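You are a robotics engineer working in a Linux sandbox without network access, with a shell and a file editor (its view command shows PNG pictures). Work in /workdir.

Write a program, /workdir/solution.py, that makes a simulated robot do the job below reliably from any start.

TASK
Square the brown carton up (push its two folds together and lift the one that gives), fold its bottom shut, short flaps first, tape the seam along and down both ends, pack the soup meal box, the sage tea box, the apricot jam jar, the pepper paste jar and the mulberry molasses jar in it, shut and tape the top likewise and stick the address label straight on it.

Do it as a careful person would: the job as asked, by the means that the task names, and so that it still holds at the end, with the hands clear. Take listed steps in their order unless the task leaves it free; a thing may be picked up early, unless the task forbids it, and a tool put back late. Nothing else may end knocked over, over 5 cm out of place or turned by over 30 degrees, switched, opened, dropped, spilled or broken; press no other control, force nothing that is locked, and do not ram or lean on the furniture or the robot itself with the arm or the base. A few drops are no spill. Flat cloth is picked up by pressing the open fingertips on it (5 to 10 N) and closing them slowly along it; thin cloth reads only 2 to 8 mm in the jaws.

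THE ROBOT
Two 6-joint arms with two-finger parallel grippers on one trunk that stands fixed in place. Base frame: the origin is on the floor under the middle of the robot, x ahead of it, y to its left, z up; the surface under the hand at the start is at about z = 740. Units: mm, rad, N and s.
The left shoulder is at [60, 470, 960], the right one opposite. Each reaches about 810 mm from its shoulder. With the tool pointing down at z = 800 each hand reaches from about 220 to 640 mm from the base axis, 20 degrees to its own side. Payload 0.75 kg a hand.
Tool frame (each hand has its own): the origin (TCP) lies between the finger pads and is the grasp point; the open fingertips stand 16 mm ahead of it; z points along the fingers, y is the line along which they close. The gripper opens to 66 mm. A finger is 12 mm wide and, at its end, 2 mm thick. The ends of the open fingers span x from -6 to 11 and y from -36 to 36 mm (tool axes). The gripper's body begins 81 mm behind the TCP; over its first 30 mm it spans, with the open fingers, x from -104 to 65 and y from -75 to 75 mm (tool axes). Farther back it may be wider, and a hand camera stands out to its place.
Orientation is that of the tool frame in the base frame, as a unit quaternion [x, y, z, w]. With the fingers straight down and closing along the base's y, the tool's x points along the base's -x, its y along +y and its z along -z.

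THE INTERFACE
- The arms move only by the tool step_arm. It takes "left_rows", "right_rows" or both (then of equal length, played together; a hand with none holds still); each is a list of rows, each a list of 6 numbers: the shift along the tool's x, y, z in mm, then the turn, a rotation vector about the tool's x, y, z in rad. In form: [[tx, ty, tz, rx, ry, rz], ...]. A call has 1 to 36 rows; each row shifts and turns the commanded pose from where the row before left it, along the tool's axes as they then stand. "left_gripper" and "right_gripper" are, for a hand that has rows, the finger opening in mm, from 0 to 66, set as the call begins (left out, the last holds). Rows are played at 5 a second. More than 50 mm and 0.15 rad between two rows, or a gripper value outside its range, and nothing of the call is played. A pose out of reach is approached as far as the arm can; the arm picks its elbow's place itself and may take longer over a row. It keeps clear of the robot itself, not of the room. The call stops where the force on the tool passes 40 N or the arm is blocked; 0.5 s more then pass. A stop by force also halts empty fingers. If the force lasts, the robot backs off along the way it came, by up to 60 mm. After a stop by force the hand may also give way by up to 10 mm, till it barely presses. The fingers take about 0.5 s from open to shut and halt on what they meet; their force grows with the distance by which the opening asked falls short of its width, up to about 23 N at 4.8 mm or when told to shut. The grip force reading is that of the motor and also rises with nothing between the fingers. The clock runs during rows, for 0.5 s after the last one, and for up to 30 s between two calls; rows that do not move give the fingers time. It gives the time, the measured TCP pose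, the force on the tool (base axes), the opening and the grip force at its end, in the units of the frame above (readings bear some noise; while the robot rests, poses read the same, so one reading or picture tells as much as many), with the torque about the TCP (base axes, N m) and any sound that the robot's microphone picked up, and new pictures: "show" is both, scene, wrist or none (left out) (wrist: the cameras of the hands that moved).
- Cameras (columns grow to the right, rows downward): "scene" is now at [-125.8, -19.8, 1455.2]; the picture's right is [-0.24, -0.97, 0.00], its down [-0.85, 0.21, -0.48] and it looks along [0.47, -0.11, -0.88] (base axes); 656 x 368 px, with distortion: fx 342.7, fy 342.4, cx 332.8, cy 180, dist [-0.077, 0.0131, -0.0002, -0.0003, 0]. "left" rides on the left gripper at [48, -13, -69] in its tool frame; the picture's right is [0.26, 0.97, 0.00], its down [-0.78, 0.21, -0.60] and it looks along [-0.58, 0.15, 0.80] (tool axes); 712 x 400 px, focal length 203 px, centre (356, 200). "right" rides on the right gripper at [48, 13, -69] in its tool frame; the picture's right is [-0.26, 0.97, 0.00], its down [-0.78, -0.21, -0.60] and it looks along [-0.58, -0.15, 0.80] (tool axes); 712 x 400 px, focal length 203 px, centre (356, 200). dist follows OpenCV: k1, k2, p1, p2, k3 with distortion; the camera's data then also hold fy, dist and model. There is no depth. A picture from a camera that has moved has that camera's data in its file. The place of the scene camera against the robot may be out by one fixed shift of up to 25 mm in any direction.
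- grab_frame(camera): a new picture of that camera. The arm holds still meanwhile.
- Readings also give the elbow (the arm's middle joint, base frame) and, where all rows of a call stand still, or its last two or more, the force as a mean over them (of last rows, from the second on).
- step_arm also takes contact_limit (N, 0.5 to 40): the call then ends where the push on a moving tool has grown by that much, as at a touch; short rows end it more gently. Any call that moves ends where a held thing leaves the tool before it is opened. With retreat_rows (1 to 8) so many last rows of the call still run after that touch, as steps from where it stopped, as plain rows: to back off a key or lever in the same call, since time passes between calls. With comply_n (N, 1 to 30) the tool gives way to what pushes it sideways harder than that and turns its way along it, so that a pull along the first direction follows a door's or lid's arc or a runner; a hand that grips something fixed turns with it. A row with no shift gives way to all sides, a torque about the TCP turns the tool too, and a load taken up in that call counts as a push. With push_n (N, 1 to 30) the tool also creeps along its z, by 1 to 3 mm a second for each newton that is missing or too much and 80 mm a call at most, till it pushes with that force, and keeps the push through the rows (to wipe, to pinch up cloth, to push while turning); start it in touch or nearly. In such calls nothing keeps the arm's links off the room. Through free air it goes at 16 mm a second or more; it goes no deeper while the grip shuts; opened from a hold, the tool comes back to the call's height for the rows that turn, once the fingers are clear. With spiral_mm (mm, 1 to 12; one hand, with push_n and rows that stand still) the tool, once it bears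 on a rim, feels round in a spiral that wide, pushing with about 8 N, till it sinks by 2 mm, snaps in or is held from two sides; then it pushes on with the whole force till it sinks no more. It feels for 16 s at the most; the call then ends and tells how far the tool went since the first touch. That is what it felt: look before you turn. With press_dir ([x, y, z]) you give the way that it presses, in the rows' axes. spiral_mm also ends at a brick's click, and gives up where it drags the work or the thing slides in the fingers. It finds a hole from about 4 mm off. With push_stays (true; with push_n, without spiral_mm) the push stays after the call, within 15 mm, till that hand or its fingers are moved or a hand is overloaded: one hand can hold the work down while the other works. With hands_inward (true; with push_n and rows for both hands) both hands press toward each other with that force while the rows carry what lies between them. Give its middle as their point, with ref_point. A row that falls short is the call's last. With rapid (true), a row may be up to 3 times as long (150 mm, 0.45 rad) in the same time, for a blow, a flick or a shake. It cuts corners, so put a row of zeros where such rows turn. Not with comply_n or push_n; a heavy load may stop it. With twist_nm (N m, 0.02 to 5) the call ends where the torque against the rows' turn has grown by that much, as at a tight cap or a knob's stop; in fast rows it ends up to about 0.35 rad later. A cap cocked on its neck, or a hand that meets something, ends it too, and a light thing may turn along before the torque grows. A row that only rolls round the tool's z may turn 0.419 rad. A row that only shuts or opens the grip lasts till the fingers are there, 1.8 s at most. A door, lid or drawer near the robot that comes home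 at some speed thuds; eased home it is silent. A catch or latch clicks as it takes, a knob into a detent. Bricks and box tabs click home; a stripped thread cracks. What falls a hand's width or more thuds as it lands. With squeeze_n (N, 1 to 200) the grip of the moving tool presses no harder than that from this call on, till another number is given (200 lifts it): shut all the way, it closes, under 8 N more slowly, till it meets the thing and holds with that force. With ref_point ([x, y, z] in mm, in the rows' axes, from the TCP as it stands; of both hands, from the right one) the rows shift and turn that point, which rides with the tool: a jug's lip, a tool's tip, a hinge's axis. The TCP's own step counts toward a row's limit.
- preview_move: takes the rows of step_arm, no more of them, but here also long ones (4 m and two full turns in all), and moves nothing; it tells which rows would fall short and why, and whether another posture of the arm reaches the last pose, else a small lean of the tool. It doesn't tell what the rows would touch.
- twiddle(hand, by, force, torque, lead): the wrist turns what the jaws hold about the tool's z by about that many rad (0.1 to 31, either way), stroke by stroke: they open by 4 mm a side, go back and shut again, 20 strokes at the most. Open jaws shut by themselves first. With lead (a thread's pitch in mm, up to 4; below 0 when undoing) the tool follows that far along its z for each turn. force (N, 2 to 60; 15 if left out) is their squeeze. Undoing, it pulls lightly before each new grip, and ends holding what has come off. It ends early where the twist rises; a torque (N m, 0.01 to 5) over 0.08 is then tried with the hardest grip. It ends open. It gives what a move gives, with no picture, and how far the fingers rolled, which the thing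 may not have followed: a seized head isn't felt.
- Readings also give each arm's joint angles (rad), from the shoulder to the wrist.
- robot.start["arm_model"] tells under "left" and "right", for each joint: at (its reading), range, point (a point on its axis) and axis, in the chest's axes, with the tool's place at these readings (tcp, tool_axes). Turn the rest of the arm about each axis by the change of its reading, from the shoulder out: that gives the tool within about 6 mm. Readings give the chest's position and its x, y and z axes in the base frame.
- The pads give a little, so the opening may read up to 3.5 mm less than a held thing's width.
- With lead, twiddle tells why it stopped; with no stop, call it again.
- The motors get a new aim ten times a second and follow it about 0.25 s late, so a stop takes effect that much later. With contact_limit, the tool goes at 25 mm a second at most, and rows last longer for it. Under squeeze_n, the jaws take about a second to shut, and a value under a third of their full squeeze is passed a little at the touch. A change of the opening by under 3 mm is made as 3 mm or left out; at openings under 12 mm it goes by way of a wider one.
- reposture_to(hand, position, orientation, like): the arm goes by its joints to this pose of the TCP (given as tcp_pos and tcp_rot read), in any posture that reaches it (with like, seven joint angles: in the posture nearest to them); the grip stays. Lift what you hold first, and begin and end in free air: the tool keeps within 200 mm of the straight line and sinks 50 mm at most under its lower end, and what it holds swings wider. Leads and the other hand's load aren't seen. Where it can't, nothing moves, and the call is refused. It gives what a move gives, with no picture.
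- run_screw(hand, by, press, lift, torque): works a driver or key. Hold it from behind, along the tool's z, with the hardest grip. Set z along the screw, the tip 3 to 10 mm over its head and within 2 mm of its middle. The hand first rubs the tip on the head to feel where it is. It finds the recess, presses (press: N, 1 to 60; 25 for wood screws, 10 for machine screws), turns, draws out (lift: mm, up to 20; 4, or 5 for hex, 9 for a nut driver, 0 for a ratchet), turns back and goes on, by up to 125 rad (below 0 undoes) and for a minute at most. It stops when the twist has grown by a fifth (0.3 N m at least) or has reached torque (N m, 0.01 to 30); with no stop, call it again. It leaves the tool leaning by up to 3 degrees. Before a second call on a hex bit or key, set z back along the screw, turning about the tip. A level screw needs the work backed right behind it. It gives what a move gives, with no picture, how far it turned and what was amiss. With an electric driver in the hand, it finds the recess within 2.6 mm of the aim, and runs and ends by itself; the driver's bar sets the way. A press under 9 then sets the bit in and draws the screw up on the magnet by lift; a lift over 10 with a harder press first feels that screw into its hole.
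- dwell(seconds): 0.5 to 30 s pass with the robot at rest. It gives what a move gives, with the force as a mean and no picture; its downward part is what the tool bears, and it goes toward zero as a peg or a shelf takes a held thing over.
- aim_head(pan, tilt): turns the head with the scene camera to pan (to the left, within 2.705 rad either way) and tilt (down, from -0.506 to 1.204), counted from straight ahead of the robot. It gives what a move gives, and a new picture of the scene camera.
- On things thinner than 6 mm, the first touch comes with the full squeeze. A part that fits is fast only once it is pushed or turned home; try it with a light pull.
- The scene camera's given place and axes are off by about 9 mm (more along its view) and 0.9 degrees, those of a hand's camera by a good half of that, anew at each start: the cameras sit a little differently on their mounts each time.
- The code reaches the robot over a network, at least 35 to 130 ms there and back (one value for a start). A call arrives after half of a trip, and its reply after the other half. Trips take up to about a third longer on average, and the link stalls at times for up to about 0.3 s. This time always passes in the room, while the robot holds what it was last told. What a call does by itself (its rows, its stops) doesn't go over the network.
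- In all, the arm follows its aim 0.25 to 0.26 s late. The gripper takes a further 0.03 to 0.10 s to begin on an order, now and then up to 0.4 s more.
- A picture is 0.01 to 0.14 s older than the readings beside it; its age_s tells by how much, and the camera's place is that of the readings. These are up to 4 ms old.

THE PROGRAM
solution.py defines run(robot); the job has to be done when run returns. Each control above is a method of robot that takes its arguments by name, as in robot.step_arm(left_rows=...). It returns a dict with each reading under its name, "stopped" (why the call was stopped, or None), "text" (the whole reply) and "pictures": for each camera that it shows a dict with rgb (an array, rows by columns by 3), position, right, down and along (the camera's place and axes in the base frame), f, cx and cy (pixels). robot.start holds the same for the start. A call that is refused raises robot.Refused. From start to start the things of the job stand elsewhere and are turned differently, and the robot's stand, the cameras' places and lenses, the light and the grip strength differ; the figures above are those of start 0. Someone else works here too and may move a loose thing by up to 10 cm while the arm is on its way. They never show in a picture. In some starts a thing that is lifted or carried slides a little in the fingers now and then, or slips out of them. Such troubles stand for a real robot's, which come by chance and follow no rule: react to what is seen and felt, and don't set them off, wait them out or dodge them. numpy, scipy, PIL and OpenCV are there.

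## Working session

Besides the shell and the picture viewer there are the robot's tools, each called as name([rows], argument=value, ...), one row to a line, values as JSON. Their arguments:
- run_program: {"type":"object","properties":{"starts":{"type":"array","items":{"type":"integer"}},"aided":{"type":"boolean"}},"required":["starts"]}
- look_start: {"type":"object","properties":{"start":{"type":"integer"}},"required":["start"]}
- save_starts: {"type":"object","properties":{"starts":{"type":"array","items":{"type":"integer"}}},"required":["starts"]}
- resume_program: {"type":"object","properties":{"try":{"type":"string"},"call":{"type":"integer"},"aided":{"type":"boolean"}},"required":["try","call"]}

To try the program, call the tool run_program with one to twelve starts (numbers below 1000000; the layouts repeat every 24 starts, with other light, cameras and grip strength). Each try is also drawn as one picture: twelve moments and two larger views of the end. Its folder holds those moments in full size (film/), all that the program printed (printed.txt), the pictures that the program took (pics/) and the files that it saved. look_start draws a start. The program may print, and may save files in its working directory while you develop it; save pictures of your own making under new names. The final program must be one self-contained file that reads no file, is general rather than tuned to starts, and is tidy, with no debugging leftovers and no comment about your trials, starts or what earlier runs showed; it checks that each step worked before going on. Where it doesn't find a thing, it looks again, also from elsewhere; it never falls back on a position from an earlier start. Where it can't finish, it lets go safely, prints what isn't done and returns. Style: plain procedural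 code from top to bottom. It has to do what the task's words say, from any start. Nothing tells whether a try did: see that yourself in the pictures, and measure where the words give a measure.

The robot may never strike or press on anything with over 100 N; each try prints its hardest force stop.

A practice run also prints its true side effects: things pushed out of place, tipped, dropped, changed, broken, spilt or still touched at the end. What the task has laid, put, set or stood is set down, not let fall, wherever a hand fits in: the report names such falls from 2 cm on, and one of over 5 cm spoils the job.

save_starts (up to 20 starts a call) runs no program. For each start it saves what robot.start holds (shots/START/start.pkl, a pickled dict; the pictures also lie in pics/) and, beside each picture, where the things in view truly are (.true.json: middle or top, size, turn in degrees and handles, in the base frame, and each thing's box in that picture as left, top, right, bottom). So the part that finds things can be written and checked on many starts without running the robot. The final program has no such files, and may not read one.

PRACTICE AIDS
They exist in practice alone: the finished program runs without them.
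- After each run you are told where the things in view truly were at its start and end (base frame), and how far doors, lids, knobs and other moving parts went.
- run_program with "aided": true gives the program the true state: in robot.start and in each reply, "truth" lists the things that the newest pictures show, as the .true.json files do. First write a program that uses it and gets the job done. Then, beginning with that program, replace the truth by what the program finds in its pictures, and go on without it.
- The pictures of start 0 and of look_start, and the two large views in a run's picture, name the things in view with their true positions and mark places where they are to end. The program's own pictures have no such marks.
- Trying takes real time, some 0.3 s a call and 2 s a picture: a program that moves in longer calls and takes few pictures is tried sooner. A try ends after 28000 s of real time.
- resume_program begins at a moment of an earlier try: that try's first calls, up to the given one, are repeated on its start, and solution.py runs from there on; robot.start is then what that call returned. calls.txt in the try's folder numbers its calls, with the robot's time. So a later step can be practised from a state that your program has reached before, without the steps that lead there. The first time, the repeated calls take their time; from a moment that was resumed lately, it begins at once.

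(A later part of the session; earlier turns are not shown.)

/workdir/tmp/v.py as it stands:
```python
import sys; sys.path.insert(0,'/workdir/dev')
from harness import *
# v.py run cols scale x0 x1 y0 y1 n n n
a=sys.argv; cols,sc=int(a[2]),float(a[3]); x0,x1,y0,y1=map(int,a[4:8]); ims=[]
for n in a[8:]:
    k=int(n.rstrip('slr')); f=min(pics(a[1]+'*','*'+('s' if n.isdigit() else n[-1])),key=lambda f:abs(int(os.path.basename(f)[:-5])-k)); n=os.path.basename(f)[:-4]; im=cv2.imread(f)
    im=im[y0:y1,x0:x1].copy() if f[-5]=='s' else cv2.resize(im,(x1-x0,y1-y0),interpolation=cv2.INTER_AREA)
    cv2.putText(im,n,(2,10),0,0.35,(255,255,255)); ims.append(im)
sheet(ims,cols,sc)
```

run_program(starts=[6,7,8,9], aided=true)

```text
start 6: the program ran to its end; ended at 1282 s after 630 calls; force stops 0; side effects: none; picture: runs/141_start6/film.png
truly, at the start (base frame, mm): brown carton middle [434.0, -204.0, 742.0], turned -111.0 degrees; soup meal box middle [491.0, 7.0, 754.0], turned -147.0 degrees; brown carton inside top [392.0, -188.0, 818.0], turned -111.0 degrees; sage tea box middle [461.0, 212.0, 753.0], turned 90.0 degrees; apricot jam jar middle [376.0, 9.0, 770.0], turned -19.0 degrees; pepper paste jar middle [391.0, 120.0, 770.0], turned 26.0 degrees; mulberry molasses jar middle [316.0, 215.0, 770.0], turned 142.0 degrees; address label middle [614.0, 46.0, 815.0], turned -69.0 degrees; brown carton left bottom flap middle [367.0, -140.0, 748.0], turned to 0.0 degrees (shut 90.0, open 0.0); brown carton front bottom flap middle [351.0, -172.0, 742.0], turned to 0.0 degrees (shut 90.0, open 0.0); brown carton left wall middle [446.0, -171.0, 748.0], turned to 2.0 degrees (shut 90.0, open 0.0); brown carton back bottom flap middle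 [297.0, -311.0, 751.0], turned to 0.0 degrees (shut 90.0, open 0.0); brown carton back wall middle [379.0, -344.0, 751.0], turned to 178.0 degrees (shut 90.0, open 0.0); brown carton left top flap middle [525.0, -202.0, 748.0], turned to 0.0 degrees (shut 90.0, open 0.0); brown carton front top flap middle [516.0, -236.0, 742.0], turned to 0.0 degrees (shut 90.0, open 0.0); brown carton back top flap middle [462.0, -376.0, 751.0], turned to 0.0 degrees (shut 90.0, open 0.0)
truly, at the end (base frame, mm): brown carton middle [424.0, -176.0, 792.0], turned -89.0 degrees; address label middle [379.0, -171.0, 845.0], turned -180.0 degrees; brown carton right top flap middle [349.0, -251.0, 839.0], turned to 90.0 degrees (shut 90.0, open 0.0); brown carton right wall middle [350.0, -289.0, 792.0], turned to 89.9 degrees (shut 90.0, open 0.0); red tape gun middle [476.0, -556.0, 769.0], turned 8.0 degrees; brown carton back top flap middle [309.0, -179.0, 843.0], turned to 90.3 degrees (shut 90.0, open 0.0)
truly, parts that move: brown carton left bottom flap turns from 90 (shut) to 0 (open) degrees: 0 at the start, 0 to 107.4 on the way, 89.7 at the end; brown carton front bottom flap turns from 90 (shut) to 0 (open) degrees: 0 at the start, 0 to 90.3 on the way, 90 at the end; brown carton left wall turns from 90 (shut) to 0 (open) degrees: 2 at the start, 2 to 135.1 on the way, 89.9 at the end; brown carton back bottom flap turns from 90 (shut) to 0 (open) degrees: 0 at the start, -16.9 to 90.3 on the way, 90 at the end; brown carton back wall turns from 90 (shut) to 0 (open) degrees: 178 at the start, 45 to 178 on the way, 90.1 at the end; brown carton left top flap turns from 90 (shut) to 0 (open) degrees: 0 at the start, -101.9 to 108.2 on the way, 90 at the end;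 brown carton front top flap turns from 90 (shut) to 0 (open) degrees: 0 at the start, -98.9 to 90.3 on the way, 90.3 at the end; brown carton back top flap turns from 90 (shut) to 0 (open) degrees: 0 at the start, -94.7 to 90.3 on the way, 90.3 at the end
#225 fold_short_flaps.both l[ 307 -111  934] F[-2  3  2] w26 r[ 308 -276  936] F[-1 -1  1] w26 STOP stopped in row 4 (left hand): the held thing left the tool; the comman
#495 fold_short_flaps.both l[306 -96 861] F[-1  3  2] w26 r[ 303 -262  861] F[-1 -1  1] w26 STOP stopped in row 4 (left hand): the held thing left the tool; the comman
get_ready 3 calibrate 48 survey 49 clear_goods 143 square_up 201 stand_bottom_up 213 fold_shut 251 tape 312 turn_over 330 stand_top_up 342 spread_flaps 364 pack 384 pack 403 pack 423 pack 443 pack 465 push_carton 472 fold_shut 521 tape 582 stick_label 630

start 7: the program ran to its end; ended at 1277 s after 637 calls; force stops 0; side effects: none; picture: runs/141_start7/film.png
truly, at the start (base frame, mm): brown carton middle [405.0, -257.0, 742.0], turned -93.0 degrees; soup meal box middle [417.0, 26.0, 754.0], turned -80.0 degrees; brown carton inside top [361.0, -255.0, 818.0], turned -93.0 degrees; sage tea box middle [335.0, 161.0, 753.0], turned -154.0 degrees; apricot jam jar middle [384.0, -52.0, 770.0], turned 5.0 degrees; pepper paste jar middle [283.0, 47.0, 770.0], turned -65.0 degrees; mulberry molasses jar middle [481.0, 150.0, 770.0], turned 138.0 degrees; address label middle [530.0, -17.0, 815.0], turned -97.0 degrees; brown carton left bottom flap middle [322.0, -218.0, 748.0], turned to 0.0 degrees (shut 90.0, open 0.0); brown carton left wall middle [407.0, -222.0, 748.0], turned to 2.0 degrees (shut 90.0, open 0.0); brown carton front bottom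 flap middle [317.0, -253.0, 742.0], turned to 0.0 degrees (shut 90.0, open 0.0); brown carton left top flap middle [492.0, -226.0, 748.0], turned to 0.0 degrees (shut 90.0, open 0.0); brown carton front top flap middle [494.0, -262.0, 742.0], turned to 0.0 degrees (shut 90.0, open 0.0); brown carton back bottom flap middle [310.0, -403.0, 751.0], turned to 0.0 degrees (shut 90.0, open 0.0); brown carton back wall middle [398.0, -407.0, 751.0], turned to 178.0 degrees (shut 90.0, open 0.0); brown carton back top flap middle [487.0, -411.0, 751.0], turned to 0.0 degrees (shut 90.0, open 0.0)
truly, at the end (base frame, mm): brown carton middle [422.0, -174.0, 792.0], turned -89.0 degrees; address label middle [374.0, -169.0, 845.0], turned -179.0 degrees; red tape gun middle [427.0, -605.0, 769.0], turned 8.0 degrees; brown carton right top flap middle [346.0, -249.0, 839.0], turned to 90.0 degrees (shut 90.0, open 0.0); brown carton right wall middle [347.0, -287.0, 792.0], turned to 89.4 degrees (shut 90.0, open 0.0); brown carton back top flap middle [307.0, -177.0, 843.0], turned to 90.3 degrees (shut 90.0, open 0.0)
truly, parts that move: brown carton left bottom flap turns from 90 (shut) to 0 (open) degrees: 0 at the start, 0 to 103.6 on the way, 89.7 at the end; brown carton left wall turns from 90 (shut) to 0 (open) degrees: 2 at the start, 2 to 135.1 on the way, 89.4 at the end; brown carton front bottom flap turns from 90 (shut) to 0 (open) degrees: 0 at the start, 0 to 90.3 on the way, 90 at the end; brown carton left top flap turns from 90 (shut) to 0 (open) degrees: 0 at the start, -102.9 to 104.1 on the way, 90 at the end; brown carton front top flap turns from 90 (shut) to 0 (open) degrees: 0 at the start, -98.1 to 90.3 on the way, 90.3 at the end; brown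 carton back bottom flap turns from 90 (shut) to 0 (open) degrees: 0 at the start, -16.8 to 90.3 on the way, 90 at the end; brown carton back wall turns from 90 (shut) to 0 (open) degrees: 178 at the start, 45 to 178 on the way, 90.6 at the end; brown carton back top flap turns from 90 (shut) to 0 (open) degrees: 0 at the start, -91.8 to 90.3 on the way, 90.3 at the end
#219 fold_short_flaps.both l[ 308 -109  933] F[-1  2  0] w26 r[ 313 -274  938] F[-1 -2  1] w27 STOP stopped in row 4 (left hand): the held thing left the tool; the comman
#498 fold_short_flaps.both l[303 -96 859] F[0 2 1] w26 r[ 302 -261  860] F[-1 -3  3] w26 STOP stopped in row 4 (right hand): the held thing left the tool; the comma
get_ready 3 calibrate 48 survey 49 clear_goods 128 square_up 195 stand_bottom_up 207 fold_shut 245 tape 306 turn_over 324 stand_top_up 336 spread_flaps 358 pack 376 pack 394 pack 414 pack 432 pack 468 push_carton 475 fold_shut 524 tape 585 stick_label 634

start 8: the program ran to its end; ended at 1225 s after 595 calls; force stops 0; side effects: none; picture: runs/141_start8/film.png
truly, at the start (base frame, mm): brown carton middle [360.0, -129.0, 742.0], turned -84.0 degrees; soup meal box middle [443.0, 84.0, 754.0], turned -20.0 degrees; brown carton inside top [316.0, -134.0, 818.0], turned -84.0 degrees; sage tea box middle [349.0, 209.0, 753.0], turned -149.0 degrees; apricot jam jar middle [327.0, 105.0, 770.0], turned 175.0 degrees; pepper paste jar middle [574.0, 201.0, 770.0], turned -75.0 degrees; mulberry molasses jar middle [446.0, 263.0, 770.0], turned 148.0 degrees; address label middle [551.0, 75.0, 815.0], turned -78.0 degrees; brown carton left wall middle [357.0, -94.0, 748.0], turned to 2.0 degrees (shut 90.0, open 0.0); brown carton left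 bottom flap middle [272.0, -103.0, 748.0], turned to 0.0 degrees (shut 90.0, open 0.0); brown carton front bottom flap middle [272.0, -138.0, 742.0], turned to 0.0 degrees (shut 90.0, open 0.0); brown carton left top flap middle [442.0, -86.0, 748.0], turned to 0.0 degrees (shut 90.0, open 0.0); brown carton front top flap middle [449.0, -121.0, 742.0], turned to 0.0 degrees (shut 90.0, open 0.0); brown carton back wall middle [375.0, -279.0, 751.0], turned to 178.0 degrees (shut 90.0, open 0.0); brown carton back bottom flap middle [287.0, -287.0, 751.0], turned to 0.0 degrees (shut 90.0, open 0.0); brown carton back top flap middle [463.0, -270.0, 751.0], turned to 0.0 degrees (shut 90.0, open 0.0)
truly, at the end (base frame, mm): brown carton middle [421.0, -173.0, 792.0], turned -90.0 degrees; address label middle [376.0, -169.0, 845.0], turned -179.0 degrees; brown carton right top flap middle [344.0, -247.0, 839.0], turned to 90.0 degrees (shut 90.0, open 0.0); brown carton right wall middle [344.0, -285.0, 792.0], turned to 89.5 degrees (shut 90.0, open 0.0); red tape gun middle [473.0, -506.0, 769.0], turned 10.0 degrees; brown carton back top flap middle [306.0, -174.0, 843.0], turned to 90.3 degrees (shut 90.0, open 0.0)
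truly, parts that move: brown carton left wall turns from 90 (shut) to 0 (open) degrees: 2 at the start, 2 to 135.1 on the way, 89.4 at the end; brown carton left bottom flap turns from 90 (shut) to 0 (open) degrees: 0 at the start, 0 to 109.9 on the way, 89.7 at the end; brown carton front bottom flap turns from 90 (shut) to 0 (open) degrees: 0 at the start, -1.5 to 90.3 on the way, 90 at the end; brown carton left top flap turns from 90 (shut) to 0 (open) degrees: 0 at the start, -106.1 to 109.8 on the way, 90 at the end; brown carton front top flap turns from 90 (shut) to 0 (open) degrees: 0 at the start, -100.1 to 90.3 on the way, 90.3 at the end; brown carton back wall turns from 90 (shut) to 0 (open) degrees: 178 at the start, 45 to 178 on the way, 90.5 at the end; brown carton back bottom flap turns from 90 (shut) to 0 (open) degrees: 0 at the start, -16.2 to 90.3 on the way, 90 at the end; brown carton back top flap turns from 90 (shut) to 0 (open) degrees: 0 at the start, -98.2 to 90.3 on the way, 90.3 at the end
#193 fold_short_flaps.both l[ 304 -108  938] F[1 0 1] w24 r[ 311 -273  937] F[-2 -2  3] w26 STOP stopped in row 4 (left hand): the held thing left the tool; the comman
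#459 fold_short_flaps.both l[ 309 -100  864] F[0 2 1] w26 r[ 305 -265  860] F[-1 -1  2] w26 STOP stopped in row 4 (left hand): the held thing left the tool; the comman
get_ready 3 calibrate 48 survey 49 clear_goods 127 square_up 169 stand_bottom_up 181 fold_shut 220 tape 283 turn_over 301 stand_top_up 313 spread_flaps 335 pack 353 pack 372 pack 391 pack 409 pack 429 push_carton 436 fold_shut 485 tape 546 stick_label 593

start 9: the program ran to its end; ended at 275 s after 154 calls; force stops 1, the hardest at 40 N; side effects: pc carton left is still touched; pc carton front bottom is still touched; pc carton right bottom is still touched; picture: runs/141_start9/film.png
truly, at the start (base frame, mm): brown carton middle [445.0, -75.0, 742.0], turned -90.0 degrees; soup meal box middle [422.0, 96.0, 754.0], turned 0.0 degrees; brown carton inside top [400.0, -75.0, 818.0], turned -90.0 degrees; sage tea box middle [455.0, 210.0, 753.0], turned -90.0 degrees; apricot jam jar middle [349.0, 120.0, 770.0], turned 83.0 degrees; pepper paste jar middle [490.0, 285.0, 770.0], turned 82.0 degrees; mulberry molasses jar middle [343.0, 239.0, 770.0], turned -113.0 degrees; address label middle [570.0, 135.0, 815.0], turned -90.0 degrees; brown carton left bottom flap middle [360.0, -40.0, 748.0], turned to 0.0 degrees (shut 90.0, open 0.0); brown carton front bottom flap middle [356.0, -75.0, 742.0], turned to 0.0 degrees (shut 90.0, open 0.0); brown carton left wall middle [445.0, -40.0, 748.0], turned to 2.0 degrees (shut 90.0, open 0.0); brown carton back bottom flap middle [356.0, -225.0, 751.0], turned to 0.0 degrees (shut 90.0, open 0.0); brown carton back wall middle [445.0, -225.0, 751.0], turned to 178.0 degrees (shut 90.0, open 0.0); brown carton left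 top flap middle [530.0, -40.0, 748.0], turned to 0.0 degrees (shut 90.0, open 0.0); brown carton front top flap middle [534.0, -75.0, 742.0], turned to 0.0 degrees (shut 90.0, open 0.0); label feeder middle [596.0, 135.0, 777.0], turned -90.0 degrees
truly, at the end (base frame, mm): brown carton middle [315.0, -188.0, 876.0], turned -94.0 degrees; soup meal box middle [481.0, 487.0, 754.0], turned 90.0 degrees; brown carton inside top [395.0, -193.0, 914.0], turned -94.0 degrees; sage tea box middle [380.0, 487.0, 753.0], turned -91.0 degrees; apricot jam jar middle [580.0, 487.0, 770.0], turned 112.0 degrees; pepper paste jar middle [490.0, 285.0, 770.0], turned 82.0 degrees; mulberry molasses jar middle [343.0, 239.0, 770.0], turned -113.0 degrees; address label middle [570.0, 135.0, 815.0], turned -90.0 degrees; brown carton front bottom flap middle [309.0, -187.0, 964.0], turned to -19.6 degrees (shut 90.0, open 0.0); brown carton left wall middle [382.0, -125.0, 871.0], turned to 53.8 degrees (shut 90.0, open 0.0); brown carton left bottom flap middle [389.0, -126.0, 956.0], turned to 1.3 degrees (shut 90.0, open 0.0); brown carton right bottom flap middle [388.0, -327.0, 944.0], turned to 44.1 degrees (shut 90.0, open 0.0); brown carton left top flap middle [375.0, -124.0, 786.0], turned to -0.0 degrees (shut 90.0, open 0.0); brown carton right wall middle [365.0, -347.0, 871.0], turned to 53.8 degrees (shut 90.0, open 0.0); brown carton back bottom flap middle [459.0, -286.0, 948.0], turned to -29.8 degrees (shut 90.0, open 0.0); brown carton front top flap middle [306.0, -187.0, 788.0], turned to -1.2 degrees (shut 90.0, open 0.0)
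truly, parts that move: brown carton left bottom flap turns from 90 (shut) to 0 (open) degrees: 0 at the start, 0 to 1.5 on the way, 1.3 at the end; brown carton front bottom flap turns from 90 (shut) to 0 (open) degrees: 0 at the start, -19.6 to 0.6 on the way, -19.6 at the end; brown carton left wall turns from 90 (shut) to 0 (open) degrees: 2 at the start, 2 to 135.1 on the way, 53.8 at the end; brown carton back bottom flap turns from 90 (shut) to 0 (open) degrees: 0 at the start, -29.8 to 0 on the way, -29.8 at the end; brown carton back wall turns from 90 (shut) to 0 (open) degrees: 178 at the start, 45 to 178 on the way, 144.7 at the end; brown carton left top flap turns from 90 (shut) to 0 (open) degrees: 0 at the start, 0 to 0 on the way, -0 at the end; brown carton front top flap turns from 90 (shut) to 0 (open) degrees: 0 at the start, -1.2 to 1.3 on the way, -1.2 at the end; brown carton back top flap turns from 90 (shut) to 0 (open) degrees: 0 at the start, 0 to 0 on the way, 0 at the end
#153 fold_short_flaps.both l[323 -75 908] F[ 5 -4 -1] w50 r[ 306 -256  971] F[ 3 -1  0] w50 STOP stopped in row 14 (right hand): the force on the tool passed its limit
FAILED fold_shut Trouble('the short flaps do not go down') [('fold_shut', 103), ('fold_short_flaps', 58), ('both', 51)]
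get_ready 3 calibrate 48 survey 49 clear_goods 92 square_up 133 stand_bottom_up 145 failed 153
```

```bash
cd /workdir; ./lg 141_start9 clear_goods; ls runs/141_start9/im | grep s.png | tail -12 | tr '\n' ' '; cat src/e_erect.py
```

```text
== clear_goods: call 92
#98 touch_down l[439 -3 790] F[1 -1 3] w0 lag [-2 -3 0]
#101 touch_down l[442 -2 782] F[1 -2 3] w0 lag [0 -2 2]
#102 touch_down l[442 0 766] F[1 -2 2] w0 STOP 7 touch [0 0 0]
#105 touch_down r[442 -274 790] F[1 0 3] w0 lag [0 1 1]
#106 touch_down r[441 -275 778] F[0 0 2] w0 lag [-1 0 -1]
#107 touch_down r[441 -275 770] F[1 0 2] w0 STOP 6 touch [0 0 0]
#108 drag_flat_carton l[311 20 766] F[4 -6 -1] w0 r[316 -260 771] F[6 2 -1] w0 lag [4 -5 13] [7 1 7]
#109 drag_flat_carton l[310 17 844] F[1 0 -4] w0 r[319 -261 845] F[-1 -2 -4] w0 lag [-1 -2 8] [3 -1 4]
#115 touch_down l[325 83 773] F[-3 3 3] w0 lag [-1 0 0]
#116 touch_down l[325 82 762] F[-4 4 4] w0 lag [-1 -1 -1]
#117 touch_down l[326 81 754] F[0 -1 0] w0 STOP 5 touch [0 0 0]
#120 touch_down r[347 -348 779] F[0 0 2] w66 lag [0 0 1]
#121 touch_down r[347 -347 769] F[-4 -1 3] w66 lag [0 1 0]
#122 touch_down r[347 -347 758] F[-1 -1 2] w66 STOP 6 touch [0 0 0]
#123 push l[326 31 754] F[-4 12 4] w0 r[344 -326 851] F[-1 -4 -3] w66 lag [7 11 -2] [3 -5 1]
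span 353.0103563033733 => C[337, -90, 742] y-87 t0
#125 push l[327 20 752] F[1 0 1] w0 r[339 -218 909] F[-4 -4 20] w66 lag [1 4 -1] [8 6 19]
#126 square_up l[325 109 864] F[4 -4 -4] w0 lag [0 1 1]
#128 push r[345 -124 868] F[-7 -14 25] w66 lag [8 -1 21]
#129 square_up
#130 push r[337 -196 906] F[5 5 0] w66 lag [0 1 2]
#131 nudge r[337 -217 954] F[-1 0 -4] w66 lag [1 0 1]
 share 0.79
 carton [345. -115. 1.] skew 3 [2. -1. 0. -3.] cerr [2.6 3.1 0.4]
== square_up: call 133
#136 stand_up r[263 -123 898] F[-2 -4 2] w66 lag [0 0 1]
#137 stand_up r[265 -122 912] F[-1 0 -4] w3 lag [2 1 2] => C[335, -117, 744] y-90 t3 bB-16
#139 stand_up r[424 -205 1002] F[-7 -3 -3] w2 lag [-1 -1 1] => C[270, -166, 919] y-90 t89 bB-5
#141 stand_up r[425 -206 954] F[8 4 1] w2 lag [2 -2 4] => C[274, -167, 867] y-91 t88 bB-3
#144 stand_up r[426 -220 1041] F[-1 0 -3] w66 lag [-1 -1 3]
== stand_bottom_up: call 145 => C[275, -168, 866] y-91 t90 bB-3
 share 0.81
 carton [350. -180. -1.] skew -10 [0. -1. -5. -2.] cerr [-1.6 -11.6 0.3]
#151 both l[270 -85 911] F[1 -2 1] w66 r[272 -261 941] F[-2 4 30] w66 lag [0 0 -1] [7 8 21] => C[278, -178, 867] y-71 t89 bB-10 fB-19 rB13
#153 both l[323 -75 908] F[5 -4 -1] w50 r[306 -256 971] F[3 -1 0] w50 STOP 14 (right hand): the force on the tool passed its limit lag [0 0 0] [0 0 0]
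FAILED fold_shut Trouble('the short flaps do not go down') [('fold_shut', 103), ('fold_short_flaps', 58), ('both', 51)]
== failed: call 153 => C[315, -188, 876] y-94 t95 bB-29 fB-19 rB44
get_ready 3 calibrate 48 survey 49 clear_goods 92 square_up 133 stand_bottom_up 145 failed 153
004s.png 049s.png 095s.png 112s.png 124s.png 133s.png 138s.png 140s.png 142s.png 146s.png 152s.png 154s.png 

# ---------------------------------------------------------------- setting the carton up

def drag_flat_carton():
    """Slide the flat carton under the fingertips of both hands to where they have room at its folds."""
    def over(hand, hold, part, height=0):
        point = placed(vec(*hold[:2], TABLE + 12 + height), *place + part * (goal - place))
        return tip_at(point, facing(heading(point - shoulder(hand)), hold[2]))

    def hold_for(hand, ys, share):
        for hold in itertools.product((0, -40, -90, 40), ys, (15, 25, 35, 45, 0)):
            way = [over(hand, hold, 0, 70)] + [over(hand, hold, part) for part in (0, share / 2, share)]
            if reachable(hand, way) and min(clearance(hull(pose, 0), ['flat carton']) for pose in way) > 12:
                return hold
        return None

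    def pulling(hand, part):
        pull = unit(over(hand, holds[hand], part + 0.01)[0] - over(hand, holds[hand], part)[0])
        return pressing(hand, over(hand, holds[hand], part, heights[hand]), 2.5 * pull + vec(0, 0, -7))

    gun = state.places['tape gun']
    goal, both = vec(max(320, gun[0] - 70), gun[1] + 433, 0), {'left': (70, 30), 'right': (-200, -160)}
    for _ in range(6):
        park('left', 'right')
        place, heights = find_anywhere('flat carton', find_flat_carton), {}
        if (np.abs(place - goal) < (15, 15, 5)).all():
            return place
        for share, spots in ((1, both), (0.5, both), (0.5, {'right': (-74,)}), (0.5, {'left': (-74,)})):
            holds = {hand: hold_for(hand, ys, share) for hand, ys in spots.items()}
            if all(holds.values()):
                break
        else:
            break
        for hand, hold in holds.items():
            travel(hand, over(hand, hold, 0, 70))
            set_grip(hand, 0)
            heights[hand] = touch_down(hand, over(hand, hold, 0))
        move({hand: [pulling(hand, part) for part in np.linspace(0, share, 8)] for hand in holds}, step=8)
        move({hand: [raised(pose_now(hand), height) for height in (10, 70)] for hand in holds}, step=12)
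    raise Trouble('the flat carton cannot be slid into place')


def fold_aim(hand, place, level, lean, angle, force=0, off=0):
    """A hand's aim at its fold of the lying carton, whose short walls stand at this angle and bear this force.

    The left hand is a stop on the table; the right one has the upper edge of its fingertips in the fold's
    notch. The carton is let slide to the right as it rises.
    """
    bending = np.interp(angle, (2, 5, 20), (-3, 0, 4)) * (force > 0)
    push = force * vec(0, cos(angle), -sin(angle)) + bending * vec(0, sin(angle), cos(angle))
    if hand == 'left':
        axes, tip = facing(-90, np.interp(angle, (40, 90), (35, 44)), -90), TIP
        point, push = vec(0, 113 + off, level), vec(0, -push[1], -2 - 0.4 * push[1])
    else:
        axes, tip = facing(90, np.interp(angle, (40, 130), (lean, 0))), (-6, 0, 16)
        point = vec(0, -111 - 150 * cos(angle) - off, level + 2 + 150 * sin(angle))
    frame, slide = rot_z(place[2]), vec(0, np.interp(angle, (15, 50), (0, 50)), 0)
    return pressing(hand, tip_at(placed(point - slide, *place), frame @ axes, tip), frame @ push, tip)


def square_up():
    """Push the folds together, lift the right one and bend the walls past square, for they spring back."""
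    def aim(hand, *stage):
        return fold_aim(hand, place, level[hand], lean, *stage)

    def push(hands, *stages):
        move({hand: [aim(hand, *stage) for stage in stages] for hand in hands}, step=6)

    lean = 36
    for _ in range(5):
        place, level = drag_flat_carton(), dict.fromkeys(SIDE, TABLE)
        for hand in SIDE:
            travel(hand, raised(aim(hand, 2, 0, 16), 70))
            set_grip(hand, 0 if hand == 'left' else 66)
            level[hand] += touch_down(hand, aim(hand, 2, 0, 16))
        push(SIDE, (2, 1, 12), (2, 1), (2, 10), (10, 10), (12, 20), (15, 20), (25, 13), (40, 9))
        span = np.linalg.norm(backed(pose_now('left'), -16)[0] - backed(pose_now('right'), -16)[0])
        note('span', span); peek()
        if 348 < span < 364:
            break
        if span > 360:  # the carton has tilted as a whole
            push(SIDE, (25, 9), (12, 9), (8, 2), (8, 0, 25))
        lean += 3 if span > 360 else -3
        move({hand: backed(pose_now(hand), 80) for hand in SIDE}, step=15)
    else:
        raise Trouble('the flat carton does not open')
    push(SIDE, (50, 9), (60, 10), (70, 12), (80, 15), (93, 17))
    go('left', [raised(aim('left', 93, 0, off), height) for off, height in ((22, 6), (90, 110))], step=15)
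    park('left')
    push(['right'], (100, 16), (110, 13), (120, 10), (130, 8), (138, 8))
    call('dwell', seconds=20)
    push(['right'], *((angle, 3) for angle in (130, 120, 110, 100)))
    nudge('right', (0, -20, 50))
    park('right')
    del state.things['flat carton']
    state.carton = place - 55 * rot_z(place[2])[:, 1]
    skew, _ = locate_carton(LYING)
    if abs(skew) > 12:
        raise Trouble('the carton does not stay square')


def stand_up(rim, x, y):
    """Take the lying carton by its upper near flap and stand it on its far end, with that flap's hinge at rim."""
    def holding(hinge, yaw, pitch, back=35):
        return backed((hinge, rot_z(yaw) @ rot_y(pitch) @ facing(10, 90, -90)), back)

    for _ in range(3):
        yaw, start = state.carton[2], placed(vec(-50.5, 0, TABLE + 155), *state.carton)
        before = raised(holding(start, yaw, 25, 130), 60)
        travel('right', before)
        set_grip('right', 66)
        go('right', [raised(holding(start, yaw, 25, back), -12) for back in (120, 35)], step=15)
        go('right', holding(start, yaw, 25), step=4, wait=3, grip=0); peek()
        if opening('right') > 1.5:
            break
        set_grip('right', 66)
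        go('right', [holding(start, yaw, 25, 120), before], step=15)
        park('right')
        locate_carton(LYING, OPEN, SHUT if rim == TOP_RIM else OPEN)
    else:
        raise Trouble('the carton cannot be taken by its flap')
    end = vec(x + 77, y, rim)
    state.load['right'] = 1, (0, 0, 90)
    go('right', [holding(start + vec(20, 0, 40), yaw, 35), holding(vec(end[0] - 70, y, 970), 0, 55),
                 holding(vec(end[0] - 25, y, max(960, rim + 75)), 0, 80), holding(end + vec(0, 0, 50), 0, 96)], step=15); peek()
    go('right', [holding(end + vec(0, 0, 20), 0, 96), holding(end + vec(0, 0, -2), 0, 92)], step=6); peek()
    state.load['right'] = NO_LOAD
    set_grip('right', 66)
    go('right', backed(state.aim['right'], 90))
    state.carton = vec(x, y, 0)
    note_carton(rim + 77)
    park('right')


def turn_over():
    """Press both hands on the ends of the carton, whose taped bottom is up, and roll it away onto its side."""
    locate_carton(BOTTOM_RIM, SHUT)
    place = state.carton
    start = placed(vec(-48, 0, 0), *place)

    def aim(hand, tilt, height, off=0, force=0, pitch=84):
        s, part = SIDE[hand], sin(tilt)
        frame = rot_z((1 - part) * place[2])
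        middle = start + part * (vec(400, -190, 0) - start) + vec(0, 0, TABLE + 148 * cos(tilt) + 126 * sin(tilt) + height)
        axes = frame @ rot_x(s * (90 - pitch)) @ rot_y(15 + tilt) @ facing(-90 * s, 90)
        return pressing(hand, tip_at(middle + s * (113.5 + off) * frame[:, 1], axes), -s * force * frame[:, 1])

    def both(*stages, **options):
        move({hand: [aim(hand, *stage) for stage in stages] for hand in SIDE}, **options)

    for hand in SIDE:
        travel(hand, aim(hand, 0, 130, 57, 0, 60))
        set_grip(hand, 36)
    both((0, 0, 32), step=20)
    both((0, 0), (0, 0, 0, 12), step=5); peek()
    both(*((tilt, 25, 0, 12) for tilt in range(0, 41, 10)), step=10, turn=0.07); peek()
    both(*((tilt, 25, 0, 12) for tilt in range(50, 91, 10)), step=10, turn=0.07); peek()
    both((90, -6, 0, 12), (90, -6), (90, -6, 37), step=6); peek()
    both((90, 134, 77, 0, 60))
    state.carton = vec(378, -190, 0)
    note_carton(TABLE + 160, 50)
    park('left', 'right')
    locate_carton(LYING, OPEN, SHUT)
```

View /workdir/runs/141_start7/film.png

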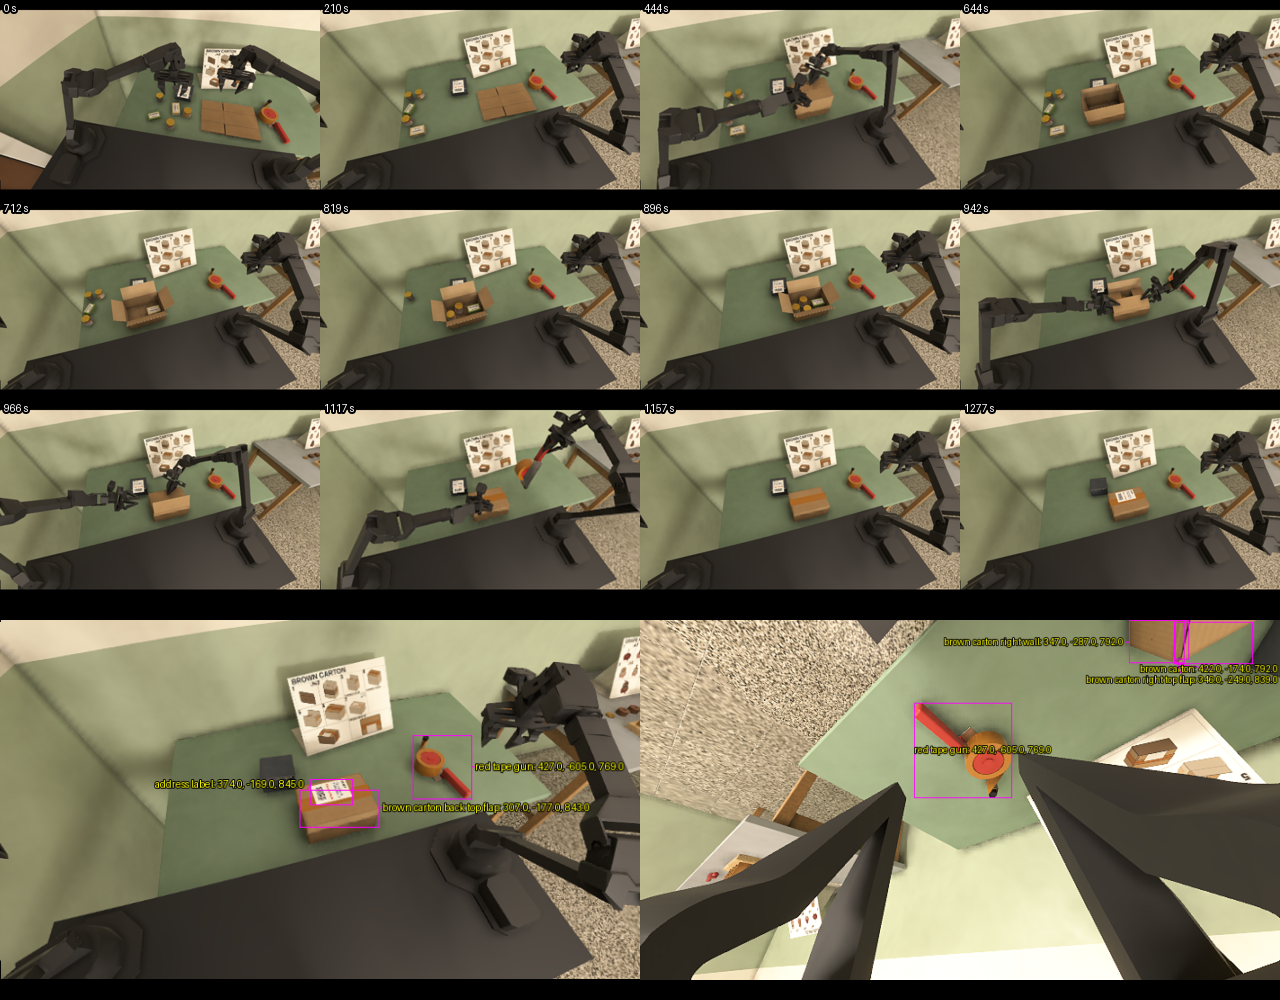

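```bash
cd /workdir; for s in 9 8 7 6; do echo start $s; sed -n '/== clear_goods/,/== fold_shut/p' runs/141_start$s/log.txt | grep "look C\|carton \[" | sed 's/^\(#[0-9]*\) [a-z_]*\./\1 /' | tail -13| cut -c1-110; done; python3 tmp/v.py 141_start9 4 2.2 220 440 70 230 133 138 140 142 146 152 154
```

```text
start 9
#95 look C[445, -75, 742] y-90 t0
#112 look C[334, -58, 742] y-88 t0
#124 look C[337, -90, 742] y-87 t0 bW140 lW39
#133 look C[342, -118, 742] y-89 t0
      carton [ 345. -115.    1.] skew 3 [ 2. -1.  0. -3.] cerr [2.6 3.1 0.4]
#138 look C[335, -117, 744] y-90 t3 bB-16 bW88 lW91 rW91
#140 look C[270, -166, 919] y-90 t89 bB-5 bW101 lW78 rW78
#142 look C[274, -167, 867] y-91 t88 bB-3 bW101 lW78 rW78
#146 look C[275, -168, 866] y-91 t90 bB-3 bW101 rW78
      carton [ 350. -180.   -1.] skew -10 [ 0. -1. -5. -2.] cerr [ -1.6 -11.6   0.3]
#152 look C[278, -178, 867] y-71 t89 bB-10 bW144 fB-19 lW35 rB13 rW35
#154 look C[315, -188, 876] y-94 t95 bB-29 fB-19 lW53 rB44 rW53
start 8
#178 look C[266, -180, 869] y-90 t89 bB-2 bW94 lW85 rW85
#182 look C[266, -182, 866] y-89 t90 bB-2 bW94 rW85
      carton [ 345. -189.    1.] skew -4 [-2. -0. -3. -2.] cerr [ 2.4 -8.1  0.4]
#188 look C[261, -186, 866] y-88 t90 bB-3 bW92 fT3 lB109 lW87 rB104
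#190 look C[263, -185, 866] y-88 t90 bB-3 bT2 bW92 fB43 fT2 lB89 lW87 rB89
#192 look C[266, -185, 866] y-88 t90 bB-3 bT3 bW92 fB51 lB89 lW87 rB88
#195 look C[266, -185, 867] y-88 t90 bB-3 bW92 fB61 lB89 lW87 rB89
#198 look C[266, -186, 867] y-88 t90 bB-3 bW92 fB61 lB89 lW87 rB86
#204 look C[264, -186, 866] y-88 t90 bB90 bW92 fB61 lB90 lW87
#207 look C[269, -186, 866] y-88 t90 bB90 bT4 bW92 fB35 fT-2 lB90 lW87
#214 look C[268, -186, 866] y-88 t90 bB90 bT3 bW92 fB90 lB90 lW87 rB90
#220 look C[267, -186, 866] y-88 t90 bB52 fB52 rB88
      carton [ 348. -189.    2.] skew -0 [53. 88. 52. 88.] cerr ?
start 7
#204 look C[271, -193, 869] y-91 t89 bB-3 bW89 lW90 rW90
#208 look C[273, -194, 866] y-90 t90 bB-3 rW90
      carton [ 349. -192.    1.] skew 0 [-0.  0. -1. -1.] cerr [-1.   1.6  0.6]
#214 look C[270, -191, 866] y-90 t90 bB-3 bW90 fT3 lB103 lW89 rB101
#216 look C[275, -191, 866] y-90 t90 bB-3 bW91 fB38 lB89 lW88 rB89
#218 look C[277, -191, 866] y-90 t90 bB-3 bW91 fB45 lB89 lW88 rB85
#221 look C[275, -191, 866] y-90 t90 bB-3 bW91 fB55 lB89 lW88 rB86
#224 look C[276, -191, 866] y-90 t90 bB-3 bW91 fB54 fT-1 lB89 lW88 rB86
#230 look C[274, -192, 866] y-90 t90 bB90 bW92 fB54 lB90 lW87
#233 look C[278, -192, 866] y-90 t90 bB90 bT3 bW92 fB30 fT-2 lB90 lW87
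#239 look C[275, -192, 866] y-90 t90 bB90 bT1 bW92 fB90 lB90 lW87 rB90
#245 look C[274, -192, 866] y-90 t90 bB52 bW91 fB52 rB88
      carton [ 351. -194.    0.] skew -1 [54. 88. 52. 88.] cerr [ 0.4 -0.8  0.4]
start 6
#210 look C[268, -194, 869] y-91 t89 bB-2 bW89 lW90 rW90
#214 look C[269, -194, 866] y-91 t90 bB-2 bW90 rW89
      carton [ 346. -194.   -0.] skew 1 [-2.  0. -3. -2.] cerr [-0.3  0.6  0.5]
#220 look C[266, -193, 866] y-91 t90 bB-2 bW90 fT3 lB107 lW89 rB103
#222 look C[269, -193, 866] y-91 t90 bB-2 bW90 fB40 lB89 lW89 rB89
#224 look C[270, -194, 866] y-91 t90 bB-2 bW91 fB48 lB89 lW88 rB87
#227 look C[269, -194, 866] y-91 t90 bB-2 bW91 fB59 lB89 lW88 rB88
#230 look C[271, -194, 866] y-91 t90 bB-2 bW91 fB58 lB89 lW88 rB86
#236 look C[269, -195, 866] y-91 t90 bB90 bT2 bW91 fB58 lB90 lW88 rB90
#239 look C[273, -195, 866] y-91 t90 bB90 bT4 bW91 fB32 fT-1 lB90 lW88 rB90
#245 look C[272, -195, 866] y-91 t90 bB90 bT4 bW91 fB90 lB90 lW88 rB90
#251 look C[269, -195, 866] y-91 t90 bB52 bW90 fB52 rB87
      carton [ 349. -198.   -1.] skew 1 [54. 88. 50. 88.] cerr [ 3.8 -1.1  0.2]
```

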